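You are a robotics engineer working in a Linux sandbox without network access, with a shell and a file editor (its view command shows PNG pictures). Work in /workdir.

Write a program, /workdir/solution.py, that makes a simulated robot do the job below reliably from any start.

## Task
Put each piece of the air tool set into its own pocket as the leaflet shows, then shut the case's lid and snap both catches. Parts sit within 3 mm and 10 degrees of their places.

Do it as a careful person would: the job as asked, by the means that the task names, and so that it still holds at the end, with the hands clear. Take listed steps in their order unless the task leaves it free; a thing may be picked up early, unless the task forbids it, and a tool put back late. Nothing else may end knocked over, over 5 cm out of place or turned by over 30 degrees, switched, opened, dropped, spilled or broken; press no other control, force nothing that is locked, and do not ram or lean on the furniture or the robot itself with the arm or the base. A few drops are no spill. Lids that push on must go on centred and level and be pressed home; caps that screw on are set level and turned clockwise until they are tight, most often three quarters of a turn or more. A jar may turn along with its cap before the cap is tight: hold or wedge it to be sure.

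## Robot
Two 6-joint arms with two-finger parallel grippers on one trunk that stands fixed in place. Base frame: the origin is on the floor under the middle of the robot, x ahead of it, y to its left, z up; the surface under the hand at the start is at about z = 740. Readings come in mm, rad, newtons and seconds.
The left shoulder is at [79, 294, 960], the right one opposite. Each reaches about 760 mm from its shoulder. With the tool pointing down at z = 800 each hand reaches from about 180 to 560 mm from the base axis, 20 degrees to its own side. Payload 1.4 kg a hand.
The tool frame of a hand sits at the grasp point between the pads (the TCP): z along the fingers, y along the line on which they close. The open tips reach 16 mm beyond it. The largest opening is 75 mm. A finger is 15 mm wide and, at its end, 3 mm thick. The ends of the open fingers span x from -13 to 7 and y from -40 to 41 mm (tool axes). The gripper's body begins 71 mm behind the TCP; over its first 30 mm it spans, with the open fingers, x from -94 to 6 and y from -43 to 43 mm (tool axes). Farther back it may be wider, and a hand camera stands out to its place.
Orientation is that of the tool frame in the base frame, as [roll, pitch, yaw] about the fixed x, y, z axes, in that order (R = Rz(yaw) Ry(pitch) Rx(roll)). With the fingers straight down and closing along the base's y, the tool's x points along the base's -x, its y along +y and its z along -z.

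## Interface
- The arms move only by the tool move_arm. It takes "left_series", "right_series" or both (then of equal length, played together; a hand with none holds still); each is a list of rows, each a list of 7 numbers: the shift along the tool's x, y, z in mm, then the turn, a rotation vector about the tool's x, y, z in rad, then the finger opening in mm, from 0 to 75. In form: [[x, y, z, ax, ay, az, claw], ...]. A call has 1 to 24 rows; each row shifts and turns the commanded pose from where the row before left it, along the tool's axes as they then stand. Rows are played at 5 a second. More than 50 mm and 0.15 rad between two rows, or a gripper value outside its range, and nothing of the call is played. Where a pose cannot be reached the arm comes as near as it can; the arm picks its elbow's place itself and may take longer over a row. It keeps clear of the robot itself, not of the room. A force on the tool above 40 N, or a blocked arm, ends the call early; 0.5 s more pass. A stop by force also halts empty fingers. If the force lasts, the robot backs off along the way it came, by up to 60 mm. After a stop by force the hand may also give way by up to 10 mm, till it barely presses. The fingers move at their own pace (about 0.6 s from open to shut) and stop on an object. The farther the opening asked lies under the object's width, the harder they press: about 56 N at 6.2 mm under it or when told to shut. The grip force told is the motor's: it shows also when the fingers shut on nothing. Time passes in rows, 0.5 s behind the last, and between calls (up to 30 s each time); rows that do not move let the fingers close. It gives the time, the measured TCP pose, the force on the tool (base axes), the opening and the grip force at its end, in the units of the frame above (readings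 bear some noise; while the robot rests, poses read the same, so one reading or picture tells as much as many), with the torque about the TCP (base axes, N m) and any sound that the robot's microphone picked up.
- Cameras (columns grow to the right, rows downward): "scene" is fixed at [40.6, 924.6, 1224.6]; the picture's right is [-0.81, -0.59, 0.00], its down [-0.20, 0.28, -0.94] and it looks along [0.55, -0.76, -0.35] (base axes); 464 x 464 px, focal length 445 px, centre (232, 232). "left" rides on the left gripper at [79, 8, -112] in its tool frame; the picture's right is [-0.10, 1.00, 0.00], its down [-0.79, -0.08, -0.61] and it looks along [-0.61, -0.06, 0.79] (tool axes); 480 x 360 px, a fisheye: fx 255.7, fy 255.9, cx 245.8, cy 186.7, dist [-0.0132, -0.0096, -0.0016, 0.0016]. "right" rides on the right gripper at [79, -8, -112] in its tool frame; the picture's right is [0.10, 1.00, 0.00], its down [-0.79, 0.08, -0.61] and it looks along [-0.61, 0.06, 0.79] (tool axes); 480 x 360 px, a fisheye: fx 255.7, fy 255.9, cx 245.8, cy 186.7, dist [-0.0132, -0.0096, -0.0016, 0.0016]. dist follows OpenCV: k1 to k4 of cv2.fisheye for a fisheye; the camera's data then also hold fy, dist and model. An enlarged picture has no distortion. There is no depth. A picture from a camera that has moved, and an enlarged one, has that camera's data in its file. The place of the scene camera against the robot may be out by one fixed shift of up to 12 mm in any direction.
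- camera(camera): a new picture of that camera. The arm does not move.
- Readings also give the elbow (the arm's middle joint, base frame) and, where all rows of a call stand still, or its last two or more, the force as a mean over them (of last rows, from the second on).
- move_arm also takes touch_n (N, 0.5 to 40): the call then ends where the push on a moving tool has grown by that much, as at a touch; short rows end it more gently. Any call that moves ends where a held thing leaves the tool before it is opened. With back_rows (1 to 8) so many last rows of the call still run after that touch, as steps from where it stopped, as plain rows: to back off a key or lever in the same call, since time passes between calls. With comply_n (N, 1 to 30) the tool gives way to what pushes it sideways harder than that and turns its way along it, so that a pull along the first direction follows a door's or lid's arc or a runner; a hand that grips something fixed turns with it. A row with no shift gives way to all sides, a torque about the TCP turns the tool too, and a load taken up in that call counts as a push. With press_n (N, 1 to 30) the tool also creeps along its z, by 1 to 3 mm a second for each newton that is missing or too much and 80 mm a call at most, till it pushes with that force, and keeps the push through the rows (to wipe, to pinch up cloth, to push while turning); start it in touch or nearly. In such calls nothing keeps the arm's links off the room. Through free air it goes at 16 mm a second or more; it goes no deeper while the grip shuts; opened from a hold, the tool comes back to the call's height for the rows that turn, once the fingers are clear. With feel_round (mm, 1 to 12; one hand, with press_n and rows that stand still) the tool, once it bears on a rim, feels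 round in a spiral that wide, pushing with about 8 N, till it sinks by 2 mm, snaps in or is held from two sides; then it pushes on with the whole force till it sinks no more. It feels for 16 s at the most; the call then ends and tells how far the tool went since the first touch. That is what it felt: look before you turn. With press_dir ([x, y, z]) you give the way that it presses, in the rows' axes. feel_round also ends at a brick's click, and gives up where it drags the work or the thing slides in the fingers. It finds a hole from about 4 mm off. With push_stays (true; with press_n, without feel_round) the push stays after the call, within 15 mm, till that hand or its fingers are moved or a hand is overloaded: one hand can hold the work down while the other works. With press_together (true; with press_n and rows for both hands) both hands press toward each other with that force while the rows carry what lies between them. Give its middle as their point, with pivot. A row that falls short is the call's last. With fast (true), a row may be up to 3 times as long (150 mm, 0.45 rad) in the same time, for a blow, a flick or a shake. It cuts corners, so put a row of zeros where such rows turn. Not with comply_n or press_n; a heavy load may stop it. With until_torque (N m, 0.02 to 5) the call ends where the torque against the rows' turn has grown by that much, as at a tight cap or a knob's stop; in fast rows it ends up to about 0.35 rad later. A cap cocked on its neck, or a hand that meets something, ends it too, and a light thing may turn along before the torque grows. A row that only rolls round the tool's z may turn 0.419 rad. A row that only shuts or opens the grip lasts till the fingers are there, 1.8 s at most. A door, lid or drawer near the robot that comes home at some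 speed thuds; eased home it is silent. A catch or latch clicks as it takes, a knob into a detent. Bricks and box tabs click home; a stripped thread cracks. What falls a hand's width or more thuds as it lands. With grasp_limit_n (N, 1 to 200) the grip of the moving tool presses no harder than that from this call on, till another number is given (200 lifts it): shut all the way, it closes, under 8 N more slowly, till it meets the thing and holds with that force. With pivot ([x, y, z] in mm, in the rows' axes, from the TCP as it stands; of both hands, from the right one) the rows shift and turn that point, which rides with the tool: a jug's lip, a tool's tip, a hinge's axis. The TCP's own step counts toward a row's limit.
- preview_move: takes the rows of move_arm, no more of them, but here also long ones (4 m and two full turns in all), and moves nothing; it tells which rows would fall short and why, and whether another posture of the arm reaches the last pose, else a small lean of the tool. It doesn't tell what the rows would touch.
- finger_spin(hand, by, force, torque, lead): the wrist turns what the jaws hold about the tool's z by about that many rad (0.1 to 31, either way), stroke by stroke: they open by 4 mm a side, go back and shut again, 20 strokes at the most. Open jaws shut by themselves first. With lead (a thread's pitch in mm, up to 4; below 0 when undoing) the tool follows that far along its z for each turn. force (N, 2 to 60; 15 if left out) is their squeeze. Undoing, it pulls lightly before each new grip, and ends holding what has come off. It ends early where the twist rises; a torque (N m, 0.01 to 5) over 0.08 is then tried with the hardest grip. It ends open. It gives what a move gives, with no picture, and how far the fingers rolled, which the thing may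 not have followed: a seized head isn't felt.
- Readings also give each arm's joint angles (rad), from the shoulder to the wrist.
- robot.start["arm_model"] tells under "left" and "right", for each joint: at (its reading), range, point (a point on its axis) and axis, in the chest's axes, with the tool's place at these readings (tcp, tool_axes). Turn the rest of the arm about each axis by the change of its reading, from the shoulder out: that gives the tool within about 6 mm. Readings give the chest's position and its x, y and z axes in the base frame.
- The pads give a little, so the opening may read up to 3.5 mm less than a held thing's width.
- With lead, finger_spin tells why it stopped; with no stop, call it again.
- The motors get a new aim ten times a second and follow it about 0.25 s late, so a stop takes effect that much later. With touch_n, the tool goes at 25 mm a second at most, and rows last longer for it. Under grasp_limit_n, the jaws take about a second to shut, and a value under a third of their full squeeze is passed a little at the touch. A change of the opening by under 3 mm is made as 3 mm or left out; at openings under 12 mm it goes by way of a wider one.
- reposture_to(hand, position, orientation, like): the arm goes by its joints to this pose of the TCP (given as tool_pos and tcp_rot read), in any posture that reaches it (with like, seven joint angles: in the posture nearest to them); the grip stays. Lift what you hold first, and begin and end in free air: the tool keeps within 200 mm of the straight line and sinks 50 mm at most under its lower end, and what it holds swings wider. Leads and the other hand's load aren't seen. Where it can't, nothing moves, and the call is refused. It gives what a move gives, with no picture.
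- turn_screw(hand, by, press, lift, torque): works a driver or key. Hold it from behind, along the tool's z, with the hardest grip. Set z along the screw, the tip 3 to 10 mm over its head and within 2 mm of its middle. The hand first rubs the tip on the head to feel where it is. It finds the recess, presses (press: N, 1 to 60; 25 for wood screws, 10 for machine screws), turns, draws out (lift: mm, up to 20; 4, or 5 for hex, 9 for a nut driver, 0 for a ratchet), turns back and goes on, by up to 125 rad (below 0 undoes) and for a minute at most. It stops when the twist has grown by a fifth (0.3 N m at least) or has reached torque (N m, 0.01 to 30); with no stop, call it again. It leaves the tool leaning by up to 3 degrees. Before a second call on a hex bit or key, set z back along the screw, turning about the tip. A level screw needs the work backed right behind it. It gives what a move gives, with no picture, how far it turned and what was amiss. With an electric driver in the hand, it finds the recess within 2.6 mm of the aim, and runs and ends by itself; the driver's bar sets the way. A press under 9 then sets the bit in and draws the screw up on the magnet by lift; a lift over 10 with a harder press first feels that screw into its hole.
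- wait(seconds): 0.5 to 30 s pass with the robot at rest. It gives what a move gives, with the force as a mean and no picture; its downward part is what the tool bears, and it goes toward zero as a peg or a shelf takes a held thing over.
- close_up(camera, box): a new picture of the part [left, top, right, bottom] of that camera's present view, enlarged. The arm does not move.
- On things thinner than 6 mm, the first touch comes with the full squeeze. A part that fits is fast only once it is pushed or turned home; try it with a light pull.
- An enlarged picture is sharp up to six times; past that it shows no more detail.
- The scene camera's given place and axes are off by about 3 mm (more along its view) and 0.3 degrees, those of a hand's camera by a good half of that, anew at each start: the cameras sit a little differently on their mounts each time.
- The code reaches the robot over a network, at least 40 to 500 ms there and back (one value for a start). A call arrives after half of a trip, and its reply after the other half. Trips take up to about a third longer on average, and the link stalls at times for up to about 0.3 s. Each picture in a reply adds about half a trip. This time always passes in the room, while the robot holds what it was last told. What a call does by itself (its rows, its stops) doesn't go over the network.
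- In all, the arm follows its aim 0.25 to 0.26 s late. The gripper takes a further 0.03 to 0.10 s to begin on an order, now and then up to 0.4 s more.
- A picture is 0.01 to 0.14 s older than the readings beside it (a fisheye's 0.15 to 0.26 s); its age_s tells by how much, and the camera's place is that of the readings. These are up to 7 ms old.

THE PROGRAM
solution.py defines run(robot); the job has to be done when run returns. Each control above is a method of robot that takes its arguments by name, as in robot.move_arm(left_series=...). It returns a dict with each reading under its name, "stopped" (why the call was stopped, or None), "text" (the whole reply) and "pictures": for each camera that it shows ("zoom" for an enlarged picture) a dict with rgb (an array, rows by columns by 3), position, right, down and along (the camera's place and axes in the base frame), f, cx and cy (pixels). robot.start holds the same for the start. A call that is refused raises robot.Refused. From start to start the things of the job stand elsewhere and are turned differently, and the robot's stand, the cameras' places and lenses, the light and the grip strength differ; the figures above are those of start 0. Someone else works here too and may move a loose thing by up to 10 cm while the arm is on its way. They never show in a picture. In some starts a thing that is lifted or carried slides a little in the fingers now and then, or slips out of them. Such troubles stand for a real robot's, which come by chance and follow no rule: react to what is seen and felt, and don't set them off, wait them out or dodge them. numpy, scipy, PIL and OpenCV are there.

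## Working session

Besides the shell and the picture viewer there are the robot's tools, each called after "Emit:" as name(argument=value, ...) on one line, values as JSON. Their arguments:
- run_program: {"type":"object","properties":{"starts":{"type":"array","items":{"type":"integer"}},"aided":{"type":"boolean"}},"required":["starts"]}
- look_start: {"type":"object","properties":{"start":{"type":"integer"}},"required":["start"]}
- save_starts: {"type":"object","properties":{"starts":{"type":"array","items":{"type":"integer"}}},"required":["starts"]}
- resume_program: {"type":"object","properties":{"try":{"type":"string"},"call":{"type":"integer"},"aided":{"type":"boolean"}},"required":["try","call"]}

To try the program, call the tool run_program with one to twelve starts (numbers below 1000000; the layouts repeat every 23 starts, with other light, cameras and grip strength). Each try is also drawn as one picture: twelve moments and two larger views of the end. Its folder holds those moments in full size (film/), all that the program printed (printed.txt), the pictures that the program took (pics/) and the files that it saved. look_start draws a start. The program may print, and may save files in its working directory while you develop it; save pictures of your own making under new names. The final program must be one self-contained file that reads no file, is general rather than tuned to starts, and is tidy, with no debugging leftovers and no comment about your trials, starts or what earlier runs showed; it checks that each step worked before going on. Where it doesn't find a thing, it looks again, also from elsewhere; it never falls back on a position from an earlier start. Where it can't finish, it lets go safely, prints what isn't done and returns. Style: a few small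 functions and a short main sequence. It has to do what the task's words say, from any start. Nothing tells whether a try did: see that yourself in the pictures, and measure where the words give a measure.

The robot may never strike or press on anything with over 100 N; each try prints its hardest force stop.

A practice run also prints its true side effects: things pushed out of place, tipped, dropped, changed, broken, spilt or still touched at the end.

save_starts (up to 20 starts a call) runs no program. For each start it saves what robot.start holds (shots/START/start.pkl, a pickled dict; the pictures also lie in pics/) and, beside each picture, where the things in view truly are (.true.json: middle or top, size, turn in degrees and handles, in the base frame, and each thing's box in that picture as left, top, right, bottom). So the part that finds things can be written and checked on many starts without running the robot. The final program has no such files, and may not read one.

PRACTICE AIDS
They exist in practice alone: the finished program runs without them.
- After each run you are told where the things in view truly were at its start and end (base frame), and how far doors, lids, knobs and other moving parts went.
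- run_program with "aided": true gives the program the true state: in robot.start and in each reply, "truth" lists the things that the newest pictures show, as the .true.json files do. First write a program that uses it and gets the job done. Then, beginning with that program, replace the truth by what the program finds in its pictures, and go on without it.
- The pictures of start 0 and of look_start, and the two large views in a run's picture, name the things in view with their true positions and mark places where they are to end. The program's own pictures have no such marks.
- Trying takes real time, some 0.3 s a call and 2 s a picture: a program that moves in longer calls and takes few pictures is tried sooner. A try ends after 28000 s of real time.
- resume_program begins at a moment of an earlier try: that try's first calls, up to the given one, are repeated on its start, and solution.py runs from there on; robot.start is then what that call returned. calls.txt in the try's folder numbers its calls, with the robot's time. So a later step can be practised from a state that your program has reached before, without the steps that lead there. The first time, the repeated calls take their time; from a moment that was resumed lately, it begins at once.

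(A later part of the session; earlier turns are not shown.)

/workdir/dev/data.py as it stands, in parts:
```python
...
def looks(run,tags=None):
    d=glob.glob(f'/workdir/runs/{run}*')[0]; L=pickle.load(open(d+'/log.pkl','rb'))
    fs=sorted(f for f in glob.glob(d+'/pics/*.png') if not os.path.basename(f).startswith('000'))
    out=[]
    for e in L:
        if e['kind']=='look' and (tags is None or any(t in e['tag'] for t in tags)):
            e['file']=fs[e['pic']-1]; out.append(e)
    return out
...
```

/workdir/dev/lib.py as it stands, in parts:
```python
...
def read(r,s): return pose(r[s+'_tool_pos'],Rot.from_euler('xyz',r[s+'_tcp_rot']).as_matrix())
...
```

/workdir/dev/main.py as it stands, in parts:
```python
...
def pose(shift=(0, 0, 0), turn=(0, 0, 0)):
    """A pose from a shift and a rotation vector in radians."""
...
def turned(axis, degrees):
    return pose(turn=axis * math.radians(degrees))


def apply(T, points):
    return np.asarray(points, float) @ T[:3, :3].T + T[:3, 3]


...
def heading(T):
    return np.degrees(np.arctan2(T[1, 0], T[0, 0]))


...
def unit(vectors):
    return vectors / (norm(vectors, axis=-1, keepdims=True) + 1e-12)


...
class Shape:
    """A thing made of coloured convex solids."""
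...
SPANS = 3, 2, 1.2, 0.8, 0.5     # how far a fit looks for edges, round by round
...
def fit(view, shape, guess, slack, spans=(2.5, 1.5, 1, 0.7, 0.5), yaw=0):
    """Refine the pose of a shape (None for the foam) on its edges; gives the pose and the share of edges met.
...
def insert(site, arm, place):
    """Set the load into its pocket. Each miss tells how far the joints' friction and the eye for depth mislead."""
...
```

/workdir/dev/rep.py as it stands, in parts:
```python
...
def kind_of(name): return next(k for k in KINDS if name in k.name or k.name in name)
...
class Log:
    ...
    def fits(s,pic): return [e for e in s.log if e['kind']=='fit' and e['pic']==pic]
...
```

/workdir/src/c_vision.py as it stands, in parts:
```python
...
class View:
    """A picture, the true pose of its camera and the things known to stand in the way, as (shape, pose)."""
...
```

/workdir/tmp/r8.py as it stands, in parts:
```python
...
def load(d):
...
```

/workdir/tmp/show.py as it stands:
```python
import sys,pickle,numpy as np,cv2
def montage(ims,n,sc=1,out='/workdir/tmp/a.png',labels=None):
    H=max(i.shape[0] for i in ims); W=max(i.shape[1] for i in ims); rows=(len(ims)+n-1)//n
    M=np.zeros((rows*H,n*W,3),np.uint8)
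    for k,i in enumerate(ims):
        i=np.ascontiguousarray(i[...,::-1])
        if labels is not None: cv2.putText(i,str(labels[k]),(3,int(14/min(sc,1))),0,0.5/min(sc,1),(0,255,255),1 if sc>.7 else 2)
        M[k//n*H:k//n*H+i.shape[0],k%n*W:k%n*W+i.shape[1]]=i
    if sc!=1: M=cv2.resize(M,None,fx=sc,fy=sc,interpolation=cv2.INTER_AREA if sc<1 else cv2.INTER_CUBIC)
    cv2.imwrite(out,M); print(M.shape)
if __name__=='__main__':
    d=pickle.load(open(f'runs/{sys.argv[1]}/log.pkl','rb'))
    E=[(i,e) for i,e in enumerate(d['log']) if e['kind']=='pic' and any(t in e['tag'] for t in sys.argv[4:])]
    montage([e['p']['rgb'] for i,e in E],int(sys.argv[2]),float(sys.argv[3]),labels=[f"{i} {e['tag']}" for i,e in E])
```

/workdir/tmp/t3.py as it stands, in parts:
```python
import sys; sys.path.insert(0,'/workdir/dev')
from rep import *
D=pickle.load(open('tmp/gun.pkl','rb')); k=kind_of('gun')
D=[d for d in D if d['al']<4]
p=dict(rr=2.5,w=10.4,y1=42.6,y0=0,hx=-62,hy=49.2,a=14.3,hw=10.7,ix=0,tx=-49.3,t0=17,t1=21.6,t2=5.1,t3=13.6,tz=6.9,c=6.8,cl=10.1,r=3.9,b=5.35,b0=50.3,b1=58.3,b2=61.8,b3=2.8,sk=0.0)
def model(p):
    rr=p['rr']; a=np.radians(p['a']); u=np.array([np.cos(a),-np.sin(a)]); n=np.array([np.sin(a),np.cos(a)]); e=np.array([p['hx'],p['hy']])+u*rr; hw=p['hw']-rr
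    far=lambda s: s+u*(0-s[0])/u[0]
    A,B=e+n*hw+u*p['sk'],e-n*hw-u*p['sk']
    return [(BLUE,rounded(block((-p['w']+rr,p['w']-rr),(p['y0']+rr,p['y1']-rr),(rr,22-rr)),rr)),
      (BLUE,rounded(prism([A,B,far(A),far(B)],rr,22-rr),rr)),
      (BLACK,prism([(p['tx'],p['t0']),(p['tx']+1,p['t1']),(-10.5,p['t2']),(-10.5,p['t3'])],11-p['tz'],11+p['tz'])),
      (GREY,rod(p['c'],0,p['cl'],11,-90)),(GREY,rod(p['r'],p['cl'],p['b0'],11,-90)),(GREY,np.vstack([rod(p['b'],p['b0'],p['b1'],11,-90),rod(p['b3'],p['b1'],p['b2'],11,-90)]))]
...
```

View /workdir/tmp/a.png

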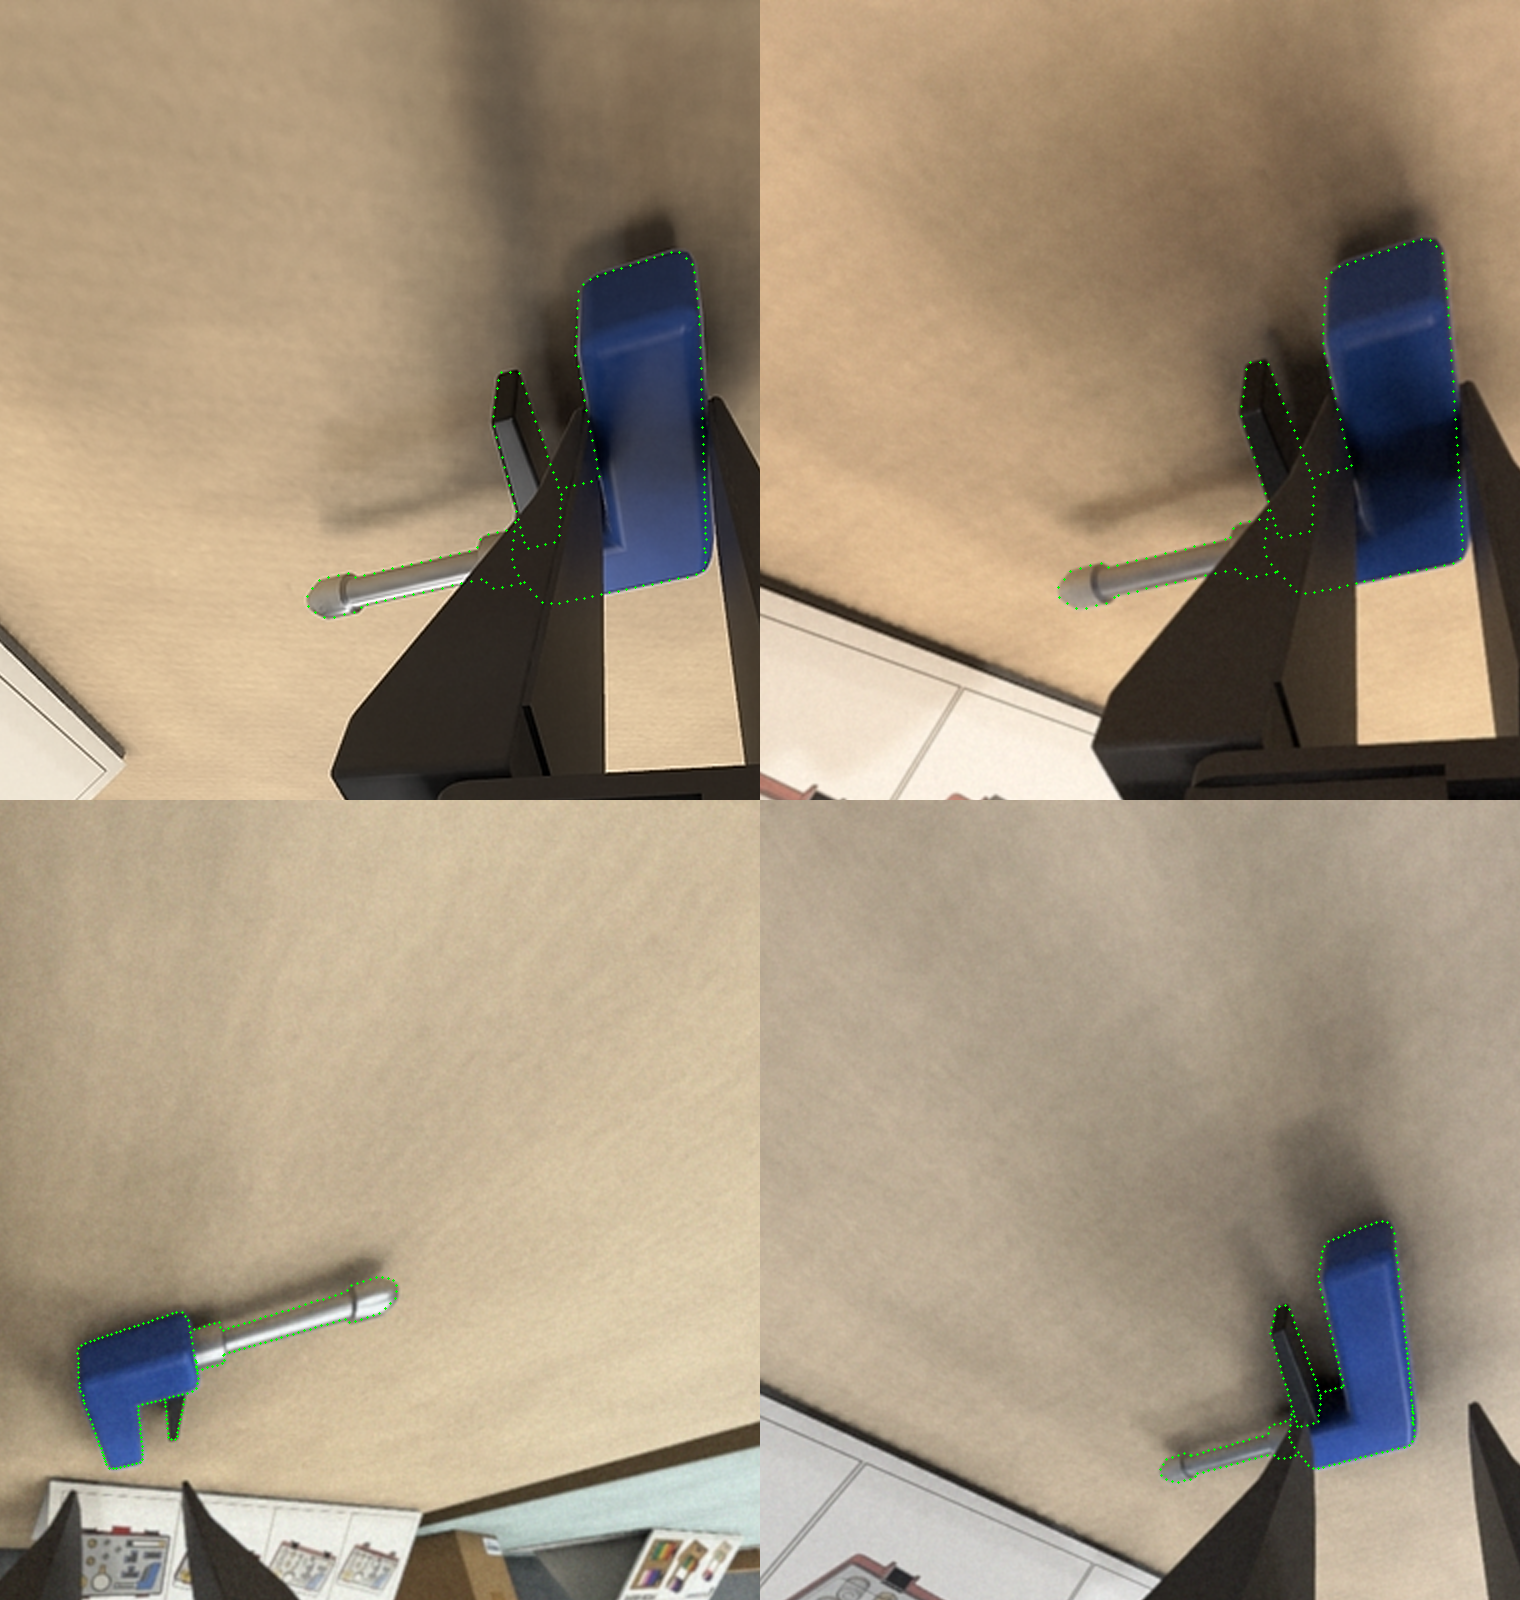

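```bash
cd /workdir; export OMP_NUM_THREADS=1 OPENBLAS_NUM_THREADS=1; cat > tmp/t4.py <<'E'
import sys; sys.path.insert(0,'/workdir/dev')
from rep import *
D=pickle.load(open('tmp/gun.pkl','rb')); k=kind_of('gun')
src=open('tmp/t3.py').read(); exec(src[src.index('def model'):src.index('V=[]')])
p={'rr': 3.59, 'w': 10.44, 'y1': 43.77, 'y0': 0.24, 'hx': -62.97, 'hy': 49.96, 'a': 13.79, 'hw': 10.78, 'ix': 0.0, 'tx': -49.63, 't0': 17.09, 't1': 20.81, 't2': 5.48, 't3': 13.58, 'tz': 6.82, 'c': 6.79, 'cl': 9.89, 'r': 3.84, 'b': 5.26, 'b0': 50.68, 'b1': 58.49, 'b2': 62.29, 'b3': 3.01, 'sk': -1.92}
L=Log('055_start27'); print([t for t in L.looks[80]['truth'] if 'gun' in t['name']])
rr=p['rr']; a=np.radians(p['a']); u=np.array([np.cos(a),-np.sin(a)]); n=np.array([np.sin(a),np.cos(a)]); e=np.array([p['hx'],p['hy']])+u*rr; hw=p['hw']-rr
far=lambda s: s+u*(0-s[0])/u[0]
A,B=e+n*hw+u*p['sk'],e-n*hw-u*p['sk']; print(A,B,far(A),far(B))
for name,S in (('old',k.shape),('new',Shape(*model(p)))):
  for slack in ((0.7,3,3,2,0.3,4),(0.7,3,3,0.5,0.3,2),(0.7,3,3,1,0.3,1)):
    out=[]
    for d in D:
        L=Log(d['run']) if 'guess' not in d else None
        if L: d['guess']=L.fits(d['pic'])[0]['guess']
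        v=View(d['picture'],d['camera'],d['screens']); ray=unit(apply(d['T'],k.shape.middle)-v.eye); true=apply(d['T'],k.shape.middle)+d['al']*ray
        T,m=fit(v,S,d['guess'],slack,SPANS,heading(inv(d['guess'])@d['tool']@turned(Z,90)))
        out.append(((true-apply(T,k.shape.middle))@ray,m,(true-apply(d['guess'],k.shape.middle))@ray))
    out=np.array(out); print(name,slack,'mean',out.mean(0).round(2).tolist(),'sd',out.std(0).round(2).tolist()); print(out[:,0])
print(out[:,2]); print((out[:,1]*100).round())
E
time ./py tmp/t4.py
```

```text
[{'name': 'blow gun', 'centre': [503.0, 303.0, 764.0], 'size': [125.0, 76.0, 22.0], 'yaw': 30.0, 'tilt': 1, 'foot_top_z': [752.0, 776.0]}]
[-59.6  56.5] [-59.3  41.7] [ 0.  41.9] [ 0.  27.1]
old (0.7, 3, 3, 2, 0.3, 4) mean [2.54, 0.86, 3.62] sd [1.8, 0.12, 1.63]
[ 0.1  2.2  2.5  1.   1.7  3.1  3.2  2.9  3.4  3.8  0.5  2.7  2.6  3.   2.4  2.2  2.6  1.9 -0.   1.5  2.7  3.3  3.1  2.5  2.4  3.2  1.7  4.7  1.2 11.7  2.   1.   1.5  2.1  1.8  2.9  2.3  3.2]
old (0.7, 3, 3, 0.5, 0.3, 2) mean [2.31, 0.85, 3.62] sd [1.8, 0.12, 1.63]
[ 0.1  2.3  2.5  0.6  1.9  3.4  2.7  2.5  2.3  3.4  0.1  2.1  2.3  2.4  2.1  2.1  2.8  0.8  0.7  1.7  2.6  3.2  1.5  2.3  2.6  3.2  1.2  3.8  0.9 11.6  2.2 -0.1  2.1  2.7  1.9  2.7  2.1  2.8]
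old (0.7, 3, 3, 1, 0.3, 1) mean [2.57, 0.85, 3.62] sd [2.25, 0.13, 1.63]
[ 0.1  2.2  2.6  0.9  1.9  3.2  3.   2.8  3.1  3.6  0.4  2.5  2.3  2.8  2.4  2.2  2.7  1.7  0.2  1.6  2.6  3.3  2.8  2.4  2.5  3.2  1.4  4.5  1.1 15.   2.1  0.5  1.8  2.3  1.9  2.9  2.2  3.1]
new (0.7, 3, 3, 2, 0.3, 4) mean [1.7, 0.88, 3.62] sd [1.93, 0.12, 1.63]
[ 3.3  1.2  1.4 -0.2  0.9  2.4  2.3  2.4  1.2  3.2  1.   1.   0.2  1.4  0.9  1.9  1.1  0.5 -0.2  0.8  1.4  2.8  2.1  0.3  1.   1.8  0.4  2.6  0.6 11.9  1.1  0.   1.2  1.   1.2  2.5  2.3  3.3]
new (0.7, 3, 3, 0.5, 0.3, 2) mean [1.76, 0.88, 3.62] sd [1.87, 0.12, 1.63]
[ 2.9  2.9  2.5 -0.1  1.2  2.6  2.   1.9  1.4  2.9  0.6  1.1  0.3  1.3  1.   2.1  2.   0.4 -0.   1.1  1.6  2.7  1.5  0.4  1.2  2.4  0.5  2.2  0.5 11.9  1.4  0.   1.6  1.3  1.3  2.1  2.2  2.3]
new (0.7, 3, 3, 1, 0.3, 1) mean [1.78, 0.88, 3.62] sd [2.24, 0.13, 1.63]
[ 3.2  1.3  1.5 -0.2  1.   2.5  2.2  2.3  1.3  3.1  0.9  1.1  0.2  1.4  1.   1.9  1.3  0.4 -0.1  0.9  1.5  2.8  2.   0.4  1.   1.9  0.4  2.5  0.6 14.3  1.2  0.1  1.4  1.3  1.3  2.4  2.3  3. ]
[ 2.4  4.7  5.5  2.4  3.4  4.1  3.6  1.1  4.8  4.7  0.8  4.5  2.   4.6  4.4  3.6  4.6  2.6  3.1  4.5  2.9  5.3  2.9  2.2  2.9  4.1  2.4  3.4  3.  10.1  3.8  0.3  4.3  3.7  2.9  3.2  3.1  5.8]
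[91. 95. 94. 89. 89. 85. 86. 95. 89. 90. 86. 83. 88. 92. 93. 95. 87. 94. 83. 92. 95. 68. 92. 92. 90. 94. 95. 95. 95. 20. 90. 91. 90. 90. 93. 98. 94. 69.]
real	0m28.428s
user	0m23.959s
sys	0m0.377s
```

```bash
cd /workdir; cat tmp/q6.py; grep -h "SEATED" runs/055_*/notes.txt | grep -E "gun|gauge" | cut -c1-170; grep -h -A14 "PICK blow gun" runs/055_start{27,63,70,36}/notes.txt | cut -c1-200
```

```text
import glob,re,sys,numpy as np,collections
R=[]
for d in sorted(sum((glob.glob(f'runs/{p}_*') for p in sys.argv[1:]),[])):
    cur=None
    for l in open(d+'/notes.txt'):
        m=re.search(r'\] PICK (.*?) (left|right)',l)
        if m: name,side=m.groups()
        m=re.search(r'\[(\d+)\]\s+INSERT yaw (\S+) pitch (\S+) q (\[.*\])',l)
        if m: cur=dict(run=d[5:],n=int(m[1]),name=name,side=side,yaw=int(m[2]),pitch=int(m[3]),q=eval(m[4]),tries=0,ok=None); R.append(cur); continue
        if cur and 'load pic' in l: cur['tries']+=1
        if cur and ('SEATED' in l or '>>' in l): cur['ok']='  SEATED' in l; cur['why']=l.strip()[:70]; cur=None
def table(key):
    D=collections.defaultdict(list)
    for r in R: D[key(r)].append(r)
    for k in sorted(D): t=[r['tries'] for r in D[k]]; print('  ',k,len(t),'mean %.1f'%np.mean(t),'>5:',sum(x>5 for x in t),'fail',sum(not r['ok'] for r in D[k]))
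table(lambda r:min(round(r['q'][2]/.2)*.2,1.8).__round__(1)); print(); table(lambda r:round(abs(r['pitch'])/12)*12); print(); table(lambda r:r['name'])
for r in R:
    if r['tries']>6 or not r['ok']: print(r['run'],r['n'],r['name'],r['side'],r['yaw'],r['pitch'],r['q'],r['tries'],r.get('why'))
[201]   SEATED pic 89 blow gun met 0.87 [-0.7 -0.  -0.1] mid [30.6 63.2  2. ] TRUE [33. 63.  2.] yaw -1 tilt 0 case [501.0, -5
[328]   SEATED pic 133 dial gauge met 0.86 [-1.  -2.2 -1.3] mid [ 35.2 -37.8   2.5] TRUE [ 38. -39.   2.] yaw -3 tilt 0 case [501.0,
[490]   SEATED pic 194 blow gun met 0.67 [-0.6 -0.   0.1] mid [30.6 63.2  2. ] TRUE [33. 63.  2.] yaw -1 tilt 0 case [501.0, -5
[497]   SEATED pic 199 dial gauge met 0.87 [-1.1 -1.3 -2.4] mid [ 35.2 -37.8   2.5] TRUE [ 38. -39.   2.] yaw -3 tilt 0 case [501.0,
[165]   SEATED pic 76 blow gun met 0.77 [0.1 0.8 0.2] mid [30.6 63.2  2. ] TRUE [33. 64.  2.] yaw 0 tilt 0 case [402.0, 50.
[237]   SEATED pic 106 blow gun met 0.88 [-0.2 -0.4  0.2] mid [30.6 63.2  2. ] TRUE [33. 63.  2.] yaw 0 tilt 0 case [452.0, 50.
[367]   SEATED pic 151 dial gauge met 0.76 [-0.2 -2.2 -1. ] mid [ 35.3 -37.8   2.5] TRUE [ 38. -39.   2.] yaw -2 tilt 0 case [452.0,
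[449]   NOT SEATED pic 183 blow gun met 0.56 [-0.2 -0.3 -0.8] mid [30.6 63.2  2. ] TRUE [33. 63.  2.] yaw 0 tilt 0 case [452.0, 50.
[456]   SEATED pic 188 dial gauge met 0.86 [-0.4 -1.9 -1.9] mid [ 35.3 -37.8   2.5] TRUE [ 38. -39.   2.] yaw -2 tilt 0 case [452.0,
[341]   SEATED pic 143 blow gun met 0.78 [ 0.7 -0.1  0.5] mid [30.6 63.2  2. ] TRUE [33. 62.  2.] yaw 0 tilt 0 case [552.0, 0.0
[464]   SEATED pic 188 dial gauge met 0.76 [-1.9 -0.  -0.5] mid [ 35.3 -37.8   2.5] TRUE [ 37. -39.   2.] yaw 0 tilt 0 case [552.0, 
[555]   SEATED pic 223 blow gun met 0.74 [ 0.4 -0.1  0.5] mid [30.6 63.2  2. ] TRUE [33. 62.  2.] yaw 0 tilt 0 case [552.0, 0.0
[562]   SEATED pic 228 dial gauge met 0.88 [-1.2 -0.9 -0.2] mid [ 35.3 -37.8   2.5] TRUE [ 37. -39.   2.] yaw 0 tilt 0 case [552.0, 
[159]   SEATED pic 71 blow gun met 0.72 [-0.7 -0.2 -0.3] mid [30.6 63.2  2. ] TRUE [33. 63.  2.] yaw -1 tilt 0 case [451.0, 50
[302]   SEATED pic 118 dial gauge met 0.85 [-0.7 -1.9 -0.7] mid [ 35.3 -37.8   2.5] TRUE [ 38. -39.   2.] yaw -1 tilt 0 case [452.0,
[382]   NOT SEATED pic 151 blow gun met 0.53 [-0.7 -0.2 -0.5] mid [30.6 63.2  2. ] TRUE [32. 63.  2.] yaw 0 tilt 0 case [452.0, 50.
[389]   SEATED pic 156 dial gauge met 0.90 [-1.  -1.6 -1.3] mid [ 35.3 -37.8   2.5] TRUE [ 38. -39.   2.] yaw -1 tilt 0 case [452.0,
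[163]   SEATED pic 74 blow gun met 0.85 [-0.7  2.2  0.8] mid [30.6 63.2  2. ] TRUE [33. 65.  2.] yaw 0 tilt 0 case [551.0, 0.0
[339]   SEATED pic 125 dial gauge met 0.81 [-1.6  0.6  1. ] mid [ 35.2 -37.8   2.5] TRUE [ 38. -38.   2.] yaw 0 tilt 0 case [545.0, 
[424]   SEATED pic 158 blow gun met 0.77 [0.2 1.6 0.1] mid [30.6 63.2  2. ] TRUE [33. 65.  2.] yaw 0 tilt 0 case [545.0, 1.0
[431]   SEATED pic 163 dial gauge met 0.87 [-1.1 -0.1 -0.1] mid [ 35.2 -37.8   2.5] TRUE [ 38. -38.   2.] yaw 0 tilt 0 case [545.0, 
[170]   SEATED pic 76 blow gun met 0.64 [-0.5  0.2  0.5] mid [30.6 63.2  2. ] TRUE [34. 63.  2.] yaw 0 tilt 0 case [451.0, -50
[287]   SEATED pic 123 dial gauge met 0.84 [-0.9 -0.  -0.4] mid [ 35.3 -37.8   2.5] TRUE [ 39. -38.   2.] yaw 0 tilt 0 case [451.0, 
[417]   SEATED pic 168 blow gun met 0.82 [-0.   0.3  1.1] mid [30.6 63.2  2. ] TRUE [33. 63.  2.] yaw 0 tilt 0 case [452.0, -50
[424]   SEATED pic 173 dial gauge met 0.89 [-1.  -0.3 -0.2] mid [ 35.3 -37.8   2.5] TRUE [ 38. -38.   2.] yaw 0 tilt 0 case [452.0, 
[234]   SEATED pic 92 blow gun met 0.80 [0.1 0.1 0.4] mid [30.6 63.2  2. ] TRUE [33. 64.  2.] yaw 0 tilt 0 case [500.0, -10
[325]   SEATED pic 127 dial gauge met 0.88 [-0.8  1.5  0.7] mid [ 35.3 -37.8   2.5] TRUE [ 39. -36.   2.] yaw 2 tilt 0 case [500.0, 
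[537]   SEATED pic 201 blow gun met 0.81 [ 0.5 -0.4  0.3] mid [30.6 63.2  2. ] TRUE [33. 63.  2.] yaw 0 tilt 0 case [499.0, -99
[544]   SEATED pic 206 dial gauge met 0.84 [-0.7  1.3  0.4] mid [ 35.3 -37.8   2.5] TRUE [ 39. -37.   2.] yaw 1 tilt 0 case [499.0, 
[370]   SEATED pic 158 blow gun met 0.83 [-1.2  1.  -0.4] mid [30.6 63.2  2. ] TRUE [32. 64.  2.] yaw -1 tilt 0 case [397.0, -4
[493]   SEATED pic 206 dial gauge met 0.90 [-0.8 -1.9 -0.6] mid [ 35.3 -37.8   2.5] TRUE [ 37. -40.   2.] yaw -2 tilt 0 case [397.0,
[571]   SEATED pic 238 blow gun met 0.71 [-0.9  0.9  0.2] mid [30.6 63.2  2. ] TRUE [32. 64.  2.] yaw -1 tilt 0 case [397.0, -4
[578]   SEATED pic 243 dial gauge met 0.90 [-1.  -1.5 -1.5] mid [ 35.3 -37.8   2.5] TRUE [ 37. -40.   2.] yaw -2 tilt 0 case [397.0,
[184]   SEATED pic 83 blow gun met 0.74 [ 0.3 -0.4 -0.4] mid [30.6 63.2  2. ] TRUE [33. 63.  2.] yaw -1 tilt 0 case [402.0, 0.
[331]   SEATED pic 133 dial gauge met 0.93 [-1.  -1.1 -0.2] mid [ 35.2 -37.8   2.5] TRUE [ 37. -40.   2.] yaw 0 tilt 0 case [400.0, 
[428]   SEATED pic 172 blow gun met 0.71 [ 0.4 -0.6  0.1] mid [30.6 63.2  2. ] TRUE [34. 62.  2.] yaw -1 tilt 0 case [400.0, 1.
[435]   SEATED pic 177 dial gauge met 0.85 [-1.1 -1.2 -0.3] mid [ 35.2 -37.8   2.5] TRUE [ 37. -40.   2.] yaw 0 tilt 0 case [400.0, 
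[185]   SEATED pic 78 blow gun met 0.71 [-0.7  0.2 -0.4] mid [30.6 63.2  2. ] TRUE [32. 63.  2.] yaw -1 tilt 0 case [502.0, 50
[395]   SEATED pic 139 dial gauge met 0.90 [-0.8 -2.1 -1.5] mid [ 35.3 -37.8   2.5] TRUE [ 39. -39.   2.] yaw -1 tilt 0 case [492.0,
[472]   SEATED pic 170 blow gun met 0.65 [-1.   1.   0.3] mid [30.6 63.2  2. ] TRUE [32. 63.  2.] yaw 0 tilt 0 case [492.0, 53.
[479]   SEATED pic 175 dial gauge met 0.87 [-0.6 -1.7 -1.4] mid [ 35.3 -37.8   2.5] TRUE [ 39. -39.   2.] yaw -1 tilt 0 case [492.0,
[158] PICK blow gun left [561.2 230.3 750.9] z0 0.01 yaw -55 pitch -15 tilt 0 w 21.70 t 321.30
[165]   load pic 76 met 0.80 n 1 gap 22.20 grip [ 1.6 -0.   1.3  0.1  0.3  0.2]
[165]  SET DOWN [495.7 327.2] 120.00 tilt 0
[167]   load pic 77 met 0.86 n 2 gap 22.20 grip [ 1.6 -0.   1.3  0.1  0.3  0.2]
[170] checkpoint 170 170
[173]   again pic 78 blow gun (array([-1.4, -3.6,  0. ]), 1)
[173] PICK blow gun left [508.2 301.4 751. ] z0 -0.05 yaw 106 pitch -15 tilt 0 w 21.70 t 362.50
[179]   load pic 80 met 0.94 n 1 gap 22.20 grip [-0.5 -0.3  1.7 -0.  -0.2 -0.2]
[179]  INSERT yaw -14 pitch -15 q [0.47, 1.17, 0.78, 0.94, 1.63, 0.21] z -9.00
[182]   load pic 81 met 0.75 n 2 gap 22.20 grip [-0.5 -0.3  1.7 -0.  -0.2 -0.2]
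[182]     case met 0.98 miss [-3.   0.4 22.5  0.2  0.4 -0.2] z 13.52 znom 14.39 mid [27.7 63.7 24.7] TRUE [33. 63. 23.] yaw -1 tilt 0 case [501.0, -5
[184]     case met 0.95 miss [ 1.7 -2.2  8.6 -0.3 -0.5  0. ] z -0.41 znom 0.45 mid [32.2 61.1 10.4] TRUE [38. 60. 10.] yaw -1 tilt 4 case [501.0, -5
[186]   load pic 83 met 0.69 n 2 gap 22.20 grip [ 0.7 -0.2  1.9  0.  -3.5 -0.3]
[186]     case met 0.98 miss [-0.1 -1.  20.8 -0.8 -2.9  0.1] z 11.78 znom 10.60 mid [29.9 62.4 21.5] TRUE [35. 61. 20.] yaw -1 tilt 3 case [501.0, -5
[189]     case met 0.97 miss [-0.6 -0.3  8.9 -0.1 -0.4 -0.1] z -0.12 znom -1.26 mid [29.9 63.  10.7] TRUE [36. 62. 10.] yaw -1 tilt 3 case [501.0, -5
[191]   load pic 85 met 0.82 n 2 gap 22.20 grip [ 1.3  0.   2.   0.4 -6.3 -0.1]
[191]     case met 0.98 miss [-4.2  1.7 14.8 -0.4 -1.7 -0.3] z 5.80 znom 2.51 mid [26.1 65.2 16. ] TRUE [32. 64. 15.] yaw -1 tilt 1 case [501.0, -5
[193]     case met 0.94 miss [-3.3  1.3  5.1  0.   0.1  0. ] z -3.89 znom -7.14 mid [27.3 64.6  7.1] TRUE [33. 63.  6.] yaw -1 tilt 0 case [501.0, -5
[195]     case met 0.95 miss [-2.9  1.3  2.   0.1  0.1  0. ] z -6.95 znom -10.20 mid [27.7 64.5  4.1] TRUE [33. 63.  3.] yaw -1 tilt 0 case [501.0, -5
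[197]     case met 0.93 miss [-3.   1.3  1.5  0.1  0.1  0. ] z -7.52 znom -10.77 mid [27.6 64.5  3.5] TRUE [33. 63.  2.] yaw -1 tilt 0 case [501.0, -5
[201]   SEATED pic 89 blow gun met 0.87 [-0.7 -0.  -0.1] mid [30.6 63.2  2. ] TRUE [33. 63.  2.] yaw -1 tilt 0 case [501.0, -5
--
[144] PICK blow gun left [529.7 226.9 750.9] z0 0.01 yaw -84 pitch 0 tilt 0 w 7.80 t 352.80
[151]   load pic 70 met 0.69 n 36 gap 7.10 grip [-2.7  0.4  1.1  0.  -0.8 -0.7]
[151]  SET DOWN [464.2 278.8] -90.00 tilt 0
[153]   load pic 71 met 0.65 n 38 gap 7.10 grip [-2.7  0.4  1.1  0.  -0.8 -0.7]
[156] checkpoint 156 156
[158]   again pic 72 blow gun (array([-0.8,  3.8,  0. ]), 0)
[158] PICK blow gun left [462.4 308.8 751. ] z0 -0.05 yaw -104 pitch -15 tilt 0 w 21.70 t 392.30
[164]   load pic 74 met 0.84 n 1 gap 22.30 grip [-0.8  0.5  1.4  0.4  0.5 -0.3]
[164]  INSERT yaw -15 pitch -16 q [0.49, 0.62, 1.8, 0.46, 1.64, 0.23] z -9.00
[166]   load pic 75 met 0.86 n 2 gap 22.30 grip [-0.8  0.5  1.4  0.4  0.5 -0.3]
[166]     case met 0.99 miss [-4.7  1.6 22.3  0.2  0.3 -0.2] z 13.32 znom 13.66 mid [26.  64.9 24.5] TRUE [31. 64. 23.] yaw 0 tilt 1 case [401.0, 0.0
[168]     case met 0.96 miss [ 2.1  0.4  9.6 -0.1 -0.3  0.3] z 0.60 znom 0.94 mid [32.7 63.6 11.5] TRUE [37. 62. 10.] yaw 0 tilt 2 case [402.0, 0.0
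[170]   load pic 77 met 0.87 n 2 gap 22.30 grip [-1.   0.4  1.8  0.4  0.5 -0.3]
[170]     case met 0.99 miss [-0.4  2.4 18.3  0.4  0.7  0.5] z 9.34 znom 9.95 mid [30.4 65.3 20.7] TRUE [35. 64. 19.] yaw 0 tilt 1 case [402.0, 0.0
[172]     case met 0.97 miss [-2.2  0.4  8.6  0.3  0.  -0.5] z -0.35 znom 0.24 mid [28.4 63.8 10.7] TRUE [33. 63. 10.] yaw -1 tilt 2 case [402.0, 0.
[174]   load pic 79 met 0.81 n 2 gap 22.30 grip [ 0.1  0.4  2.1  0.4 -2.1 -0.5]
[174]     case met 0.99 miss [-3.8  1.7 21.  -0.  -1.7 -0.1] z 11.99 znom 11.22 mid [26.5 65.  22.2] TRUE [31. 64. 21.] yaw -1 tilt 2 case [402.0, 0.
[176]     case met 0.95 miss [ 2.8  0.7  9.8  0.  -0.4  0.2] z 0.83 znom 0.09 mid [33.4 63.9 11.6] TRUE [38. 63. 10.] yaw -1 tilt 1 case [402.0, 0.
[178]   load pic 81 met 0.88 n 2 gap 22.30 grip [-0.2  0.3  2.6  0.4 -2.1 -0.5]
[178]     case met 0.99 miss [ 2.   2.4 19.3  0.3  0.3  0.3] z 10.29 znom 9.93 mid [32.6 65.4 21.4] TRUE [37. 64. 21.] yaw 0 tilt 1 case [402.0, 0.0
[180]     case met 0.98 miss [-1.6  1.3  0.6  0.3  0.4  0.1] z -8.36 znom -8.72 mid [29.1 64.4  2.8] TRUE [33. 63.  2.] yaw -1 tilt 0 case [402.0, 0.
--
[154] PICK blow gun left [649.5 329.5 750.9] z0 0.14 yaw 24 pitch -37 tilt 1 w 21.70 t 370.00
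[162]   load pic 71 met 0.59 n 36 gap 22.10 grip [ 6.  -0.5  0.9  0.4 -9.5  1.1]
[162]  SET DOWN [550.1 382.2] 120.00 tilt 0
[164]   load pic 72 met 0.67 n 2 gap 22.10 grip [ 6.5 -0.2  5.6  0.6 -2.5  0.7]
[167] checkpoint 167 167
[170]   again pic 73 blow gun (array([ 0. , -1.4,  0. ]), 1)
[170] PICK blow gun left [564.1 358.6 751. ] z0 -0.13 yaw 107 pitch -15 tilt 1 w 21.70 t 423.90
[177]   load pic 75 met 0.90 n 1 gap 22.30 grip [-1.6  0.  -0.6 -0.   0.3  0.3]
[177]  INSERT yaw -14 pitch -15 q [0.29, 0.89, 1.31, 0.67, 1.58, 0.05] z -7.14
[179]   load pic 76 met 0.68 n 2 gap 22.30 grip [-1.6  0.  -0.6 -0.   0.3  0.3]
[179]     case met 0.98 miss [-3.5  1.6 20.7  0.2  0.5  0.1] z 13.56 znom 14.65 mid [27.2 64.8 24.8] TRUE [31. 64. 23.] yaw -1 tilt 1 case [502.0, 50
[181]     case met 0.97 miss [-2.6  1.1  0.3  0.2  0.4 -0.1] z -6.87 znom -5.78 mid [28.  64.4  4.3] TRUE [32. 63.  2.] yaw -1 tilt 1 case [502.0, 50
[185]   SEATED pic 78 blow gun met 0.71 [-0.7  0.2 -0.4] mid [30.6 63.2  2. ] TRUE [32. 63.  2.] yaw -1 tilt 0 case [502.0, 50
[185] checkpoint 185 185
[187]   again pic 79 steel nipple (array([ 4.5, -0.8,  0. ]), 2)
[187] PICK steel nipple left [ 377.3 -105.   760.5] z0 0.00 yaw -74 pitch -15 tilt 0 w 16.40 t 464.10
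[194]   load pic 81 met 0.83 n 1 gap 15.50 grip [ 0.4 -0.   0.3  0.2  0.3  0. ]
[194]  INSERT yaw -60 pitch -15 q [0.59, 0.96, 1.18, 0.76, 1.46, -0.44] z -10.00
[196]   load pic 82 met 0.80 n 2 gap 15.50 grip [ 0.4 -0.   0.3  0.2  0.3  0. ]
[196]     case met 0.99 miss [ 1.   2.6 25.2  0.3 -0.3 -0.2] z 15.17 znom 15.41 mid [-26.3 -30.9  35.7] TRUE [-25. -29.  37.] yaw -1 tilt 0 case [502.0,
[198]     case met 0.97 miss [-0.2 -1.6  4.2 -0.4 -0.1  0.2] z -5.78 znom -5.55 mid [-23.4 -33.7  14.7] TRUE [-22. -32.  16.] yaw -1 tilt 1 case [502.0,
--
[310] PICK blow gun left [696.8 275.9 751. ] z0 0.05 yaw -36 pitch -37 tilt 0 w 7.80 t 681.90
[316]   load pic 135 met 0.84 n 1 gap 6.80 grip [-1.6  0.4  6.7 -0.6 -0.2 -0.8]
[316]  SET DOWN [567.4 282.8] -60.00 tilt 0
[318]   load pic 136 met 0.79 n 2 gap 6.80 grip [-1.6  0.4  6.7 -0.6 -0.2 -0.8]
[321] checkpoint 321 321
[324]   again pic 137 blow gun (array([-0.4,  0.7,  0. ]), -1)
[324] checkpoint 324 324
[326]   again pic 138 blow gun (array([-1.3,  0.2,  0. ]), 1)
[326] PICK blow gun left [551.7 306.  751. ] z0 -0.19 yaw -64 pitch -28 tilt 0 w 21.70 t 719.50
[333]   load pic 140 met 0.61 n 36 gap 22.10 grip [ -2.   -0.    1.4  -0.7   0.8 -12. ]
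[333]  INSERT yaw -17 pitch -29 q [0.39, 1.01, 1.14, 0.5, 1.72, 0.08] z -6.97
[335]   load pic 141 met 0.52 n 38 gap 22.10 grip [ -2.   -0.    1.4  -0.7   0.8 -12. ]
[335]     case met 0.95 miss [-2.2  1.  22.   0.1  0.3 -0.3] z 15.05 znom 13.98 mid [28.4 64.4 26.2] TRUE [32. 64. 23.] yaw 0 tilt 5 case [552.0, 0.0
[337]     case met 0.93 miss [ 0.1 -0.3  0.2 -0.   0.1 -0.1] z -6.80 znom -7.89 mid [30.8 63.   4.3] TRUE [34. 63.  1.] yaw 0 tilt 5 case [552.0, 0.0
[341]   SEATED pic 143 blow gun met 0.78 [ 0.7 -0.1  0.5] mid [30.6 63.2  2. ] TRUE [33. 62.  2.] yaw 0 tilt 0 case [552.0, 0.0
[341] checkpoint 341 341
[344]   again pic 144 steel nipple (array([-4.9,  0.8,  0. ]), -1)
[344] PICK steel nipple right [ 695.7 -374.3  760.5] z0 0.00 yaw -21 pitch -44 tilt 0 w 16.40 t 764.80
[352]   load pic 146 met 0.70 n 36 gap 15.40 grip [ 6.7 -0.4  2.8 -0.9  0.6 -1.1]
[352]  INSERT yaw 58 pitch -45 q [0.41, 0.79, 1.66, 0.01, 1.16, -0.46] z -10.00
[354]   load pic 147 met 0.79 n 2 gap 15.40 grip [ 6.7 -0.4  2.8 -0.9  0.6 -1.1]
[354]     case met 0.95 miss [-0.9  1.  24.   0.2  0.1 -0.4] z 14.01 znom 16.73 mid [-25.  -34.   34.5] TRUE [-23. -35.  35.] yaw -2 tilt 1 case [552.0,
[356]     case met 0.83 miss [ 0.1 -0.1  2.8 -0.   0.  -0.3] z -7.19 znom -4.47 mid [-24.6 -32.7  13.3] TRUE [-22. -34.  14.] yaw -2 tilt 1 case [552.0,
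```

```bash
cd /workdir; export OMP_NUM_THREADS=1 OPENBLAS_NUM_THREADS=1; cat > tmp/t5.py <<'E'
import sys; sys.path.insert(0,'/workdir/dev')
from rep import *
D=pickle.load(open('tmp/gun.pkl','rb')); k=kind_of('gun'); D=[d for d in D if d['al']<8 and not(d['run']=='055_start36')]
src=open('tmp/t3.py').read(); exec(src[src.index('def model'):src.index('V=[]')])
p={'rr': 3.59, 'w': 10.44, 'y1': 43.77, 'y0': 0.24, 'hx': -62.97, 'hy': 49.96, 'a': 13.79, 'hw': 10.78, 'ix': 0.0, 'tx': -49.63, 't0': 17.09, 't1': 20.81, 't2': 5.48, 't3': 13.58, 'tz': 6.82, 'c': 6.79, 'cl': 9.89, 'r': 3.84, 'b': 5.26, 'b0': 50.68, 'b1': 58.49, 'b2': 62.29, 'b3': 3.01, 'sk': -1.92}
for d in D: d['guess']=Log(d['run']).fits(d['pic'])[0]['guess']; d['v']=View(d['picture'],d['camera'],d['screens'])
for ch in ({},dict(w=11,hw=11,y1=44,y0=0),dict(w=11,hw=11,y1=44,y0=0,rr=3,hx=-63.3),dict(w=10.8,hw=11,y1=44,y0=0,rr=3.2,hx=-63.3,r=4,b=5.4,b2=62.7,tz=7),dict(w=11,hw=11,y1=44,y0=0,rr=3,hx=-63.5,r=4,b=5.5,b2=63,tz=7,c=7)):
    S=Shape(*model({**p,**ch})); out=[]
    for d in D:
        v=d['v']; ray=unit(apply(d['T'],k.shape.middle)-v.eye); true=apply(d['T'],k.shape.middle)+d['al']*ray
        T,m=fit(v,S,pose(2.5*ray)@d['guess'],(0.7,3,3,2,0.3,4),SPANS,heading(inv(d['guess'])@d['tool']@turned(Z,90)))
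        e=apply(inv(T),true)-k.shape.middle; r=inv(T)[:3,:3]@ray
        out.append((e@r,m,*(e-r*(e@r))))
    out=np.array(out); print(ch,'mean',out.mean(0).round(2).tolist(),'sd',out.std(0).round(2).tolist()); print(out[:,0])
E
time ./py tmp/t5.py
```

```text
{} mean [1.22, 0.89, -0.06, -0.04, -0.03] sd [0.92, 0.06, 0.19, 0.18, 0.32]
[ 0.3  1.   1.2 -0.3  2.3  2.2  2.1  1.2  3.   0.8  0.9  0.   1.1  0.7  2.6  0.9  0.4 -0.3  0.7  1.3  2.6  1.9  0.1  0.8  1.6  0.3  2.3  0.5  0.9 -0.   0.9  1.1  1.1  2.3  1.9  3.2]
{'w': 11, 'hw': 11, 'y1': 44, 'y0': 0} mean [0.6, 0.89, -0.04, -0.11, 0.04] sd [1.23, 0.06, 0.19, 0.19, 0.33]
[ 2.   2.   2.1 -1.   1.6  1.5  1.   0.2  2.1 -1.  -0.  -1.   1.4 -0.4  1.4 -0.3  0.9 -1.2 -0.1  0.3  1.8  1.2 -1.3 -0.2  2.7  0.3  2.1 -0.3 -0.1 -2.   0.1 -0.1  0.2  1.4  1.1  3.1]
{'w': 11, 'hw': 11, 'y1': 44, 'y0': 0, 'rr': 3, 'hx': -63.3} mean [-0.22, 0.84, -0.17, -0.19, -0.05] sd [1.25, 0.07, 0.21, 0.21, 0.35]
[ 1.2  0.2  0.5 -1.2  1.1  1.2  0.3 -0.4  1.6 -2.1  0.1 -2.1  1.  -1.3  0.1 -0.   0.1 -1.9 -1.2 -0.4  1.3  0.4 -1.9 -1.3  1.1 -1.5  1.4 -1.  -0.6 -3.  -1.2 -0.9 -0.3  0.9 -0.4  2.5]
{'w': 10.8, 'hw': 11, 'y1': 44, 'y0': 0, 'rr': 3.2, 'hx': -63.3, 'r': 4, 'b': 5.4, 'b2': 62.7, 'tz': 7} mean [-0.05, 0.87, -0.19, -0.2, -0.07] sd [1.31, 0.07, 0.19, 0.21, 0.34]
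[ 1.4  1.   1.3 -1.3  0.9  1.1  0.1 -0.1  1.6 -1.6 -0.5 -1.9  1.5 -1.4  0.8 -1.7  0.  -1.7 -0.8 -0.   1.6  0.6 -2.3 -0.8  2.1 -1.2  1.4 -0.8 -0.4 -2.6 -0.7 -0.9 -0.3  1.1  0.5  2.5]
{'w': 11, 'hw': 11, 'y1': 44, 'y0': 0, 'rr': 3, 'hx': -63.5, 'r': 4, 'b': 5.5, 'b2': 63, 'tz': 7, 'c': 7} mean [-0.65, 0.83, -0.26, -0.28, -0.08] sd [1.23, 0.06, 0.21, 0.24, 0.36]
[-1.8 -2.  -0.4 -1.6  0.9  1.  -0.2 -0.6  1.6 -2.5  0.1 -1.9 -0.  -1.7  0.  -2.1 -1.1 -2.  -1.  -0.2  1.3  0.3 -2.2 -1.2 -1.1 -1.4  1.  -1.  -0.7 -3.2 -0.5 -1.3 -0.3  0.9 -0.9  2.1]
real	0m18.893s
user	0m17.097s
sys	0m0.415s
```

```bash
cd /workdir; grep -E "TAB|RELOC|SWING|>>" runs/055_start44/notes.txt | head -30; ls runs/055_start44/ck_* | tr '\n' ' ' | sed 's#runs/055_start44/##g'; cat tmp/v.py; cat dev/t_tab.py; cat tmp/s6.py
```

```text
[71] RELOCATE pic 41 right met 1.00 [507.3 -97. ] 0.25
[73] TAB pic 42 right [ 3.5 -3.6 -2.9] met 0.95
[77] SWING right 108.00 15 gap 49.80
[95] SWING right 15 108.00 gap 49.80
[102] RELOCATE pic 47 right met 1.00 [505.1 -96.9] 0.92
[346] RELOCATE pic 134 left met 0.96 [504.4 -96.3] 0.71
[348] TAB pic 135 left [-2.2  2.2 -3.5] met 0.90
[351] SWING left 108.00 15 gap 50.00
[352] >> Setback: an arm was stopped: stopped in row 12 (left hand): the held thing left the tool; the commanded pose is now the measured one.
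[356] RELOCATE pic 136 left met 0.97 [504.5 -96.5] 0.99
[358] RELOCATE pic 137 left met 0.97 [504.4 -96.4] 0.97
[360] TAB pic 138 left [-2.4  2.5 -3.8] met 0.88
[364] SWING left 108.00 15 gap 49.80
[369] SWING left 15 108.00 gap 49.80
[376] RELOCATE pic 141 left met 0.97 [504.  -96.5] 0.70
[456] >> Setback: the hex reducer does not go into its pocket.
[459] RELOCATE pic 173 right met 0.89 [504.8 -95.7] 0.62
[466] RELOCATE pic 175 right met 0.90 [504.9 -95.3] 0.60
[468] TAB pic 176 right [ 1.2 -0.3 -0.3] met 0.95
[470] SWING right 0 108.00 gap 50.00
[550] RELOCATE pic 211 right met 0.97 [504.6 -95.8] 0.81
[552] TAB pic 212 right [ 3.4 -4.8 -3.8] met 0.87
[555] SWING right 108.00 -2.50 gap 50.00
[555] SWING right 108.00 8 gap 50.00
[564] RELOCATE pic 213 left met 0.79 [503.7 -96. ] 0.71
[573] RELOCATE pic 214 right met 0.87 [504.7 -96.7] 0.93
[582] >> The case is packed, shut and snapped.
ck_102.pkl ck_120.pkl ck_136.pkl ck_164.pkl ck_182.pkl ck_199.pkl ck_214.pkl ck_234.pkl ck_251.pkl ck_269.pkl ck_287.pkl ck_307.pkl ck_325.pkl ck_343.pkl ck_352.pkl ck_356.pkl ck_376.pkl ck_456.pkl ck_474.pkl ck_493.pkl ck_512.pkl ck_530.pkl ck_548.pkl ck_561.pkl ck_569.pkl ck_69.pkl from rep import *
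# v.py run:pic,pic run:pic ...
ims=[]
for a in sys.argv[1:]:
    r,p=a.split(':'); L=Log(r)
    for i in p.split(','): ims.append(cv2.resize(L.view(int(i)).picture['rgb'],(340,340)))
montage(ims,min(4,len(ims)))
"""pictures of the tab"""
from hook import *
from main import *
import main
def go(robot):
    site=restore(robot,'036_start24','372')
    site.case=site.home=pose((500.1,70.5,764))@turned(Z,1.16)
    for a in site.arms: a.motors=a.inverse(a.read_pose(robot.start)); a.command=a.motors.copy(); a.gap=a.opening=75
    for arm in site.arms[::-1]:
        relocate_case(site,arm); T=site.tab_pose(108); lid=site.case@lid_frame(108); checkpoint(site,arm.side)
        travel(site,arm,T@pose(Z*-35)); arm.look(apply(lid,TAB),45)
        arm.line(T,6,still=1); arm.look(apply(lid,TAB),45)
        if distance(arm.tool,T)>4: arm.nudge((T-arm.tool)[:3,3])
        arm.jaws(0,grasp_limit_n=12); arm.look(apply(lid,TAB),45); site.holder=arm
        if arm.side=='left':
            for a in (70,35,8):
                swing_lid(site,a); arm.look(apply(arm.tool,PINCH),45)
            swing_lid(site,-2.5); arm.look(apply(arm.tool,PINCH),45)
        leave_lid(site)
    arm.look(apply(site.case@lid_frame(0),TAB),45)
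    T=site.tab_pose(0);travel(site,arm,T@pose(Z*-35)); arm.look(apply(site.case@lid_frame(0),TAB),45)
run=wrap(go)
import sys; sys.path.insert(0,'/workdir/dev')
from rep import *
L=Log(sys.argv[1]); a,b=map(int,sys.argv[2:4])
for e in L.log:
    if a<=e.get('n',0)<=b:
        tr=e['truth'] if e['kind']=='look' else e['r'].get('truth') if e['kind']=='move' else None
        lid=[t['now'] for t in tr or [] if 'lid' in t['name']]
        if e['kind']=='move':
            s='left' if 'left_series' in e['kw'] else 'right'; r=e['r']; print(e['n'],s,len(e['kw'][s+'_series']),r[s+'_tool_pos'],np.degrees(r[s+'_tcp_rot']).round(),r[s+'_force'],r[s+'_finger_gap'],r.get('heard'),lid,(r['stopped'] or '')[:40])
        if e['kind']=='look': print(e['n'],'look',e['pic'],e['tag'],lid)
```

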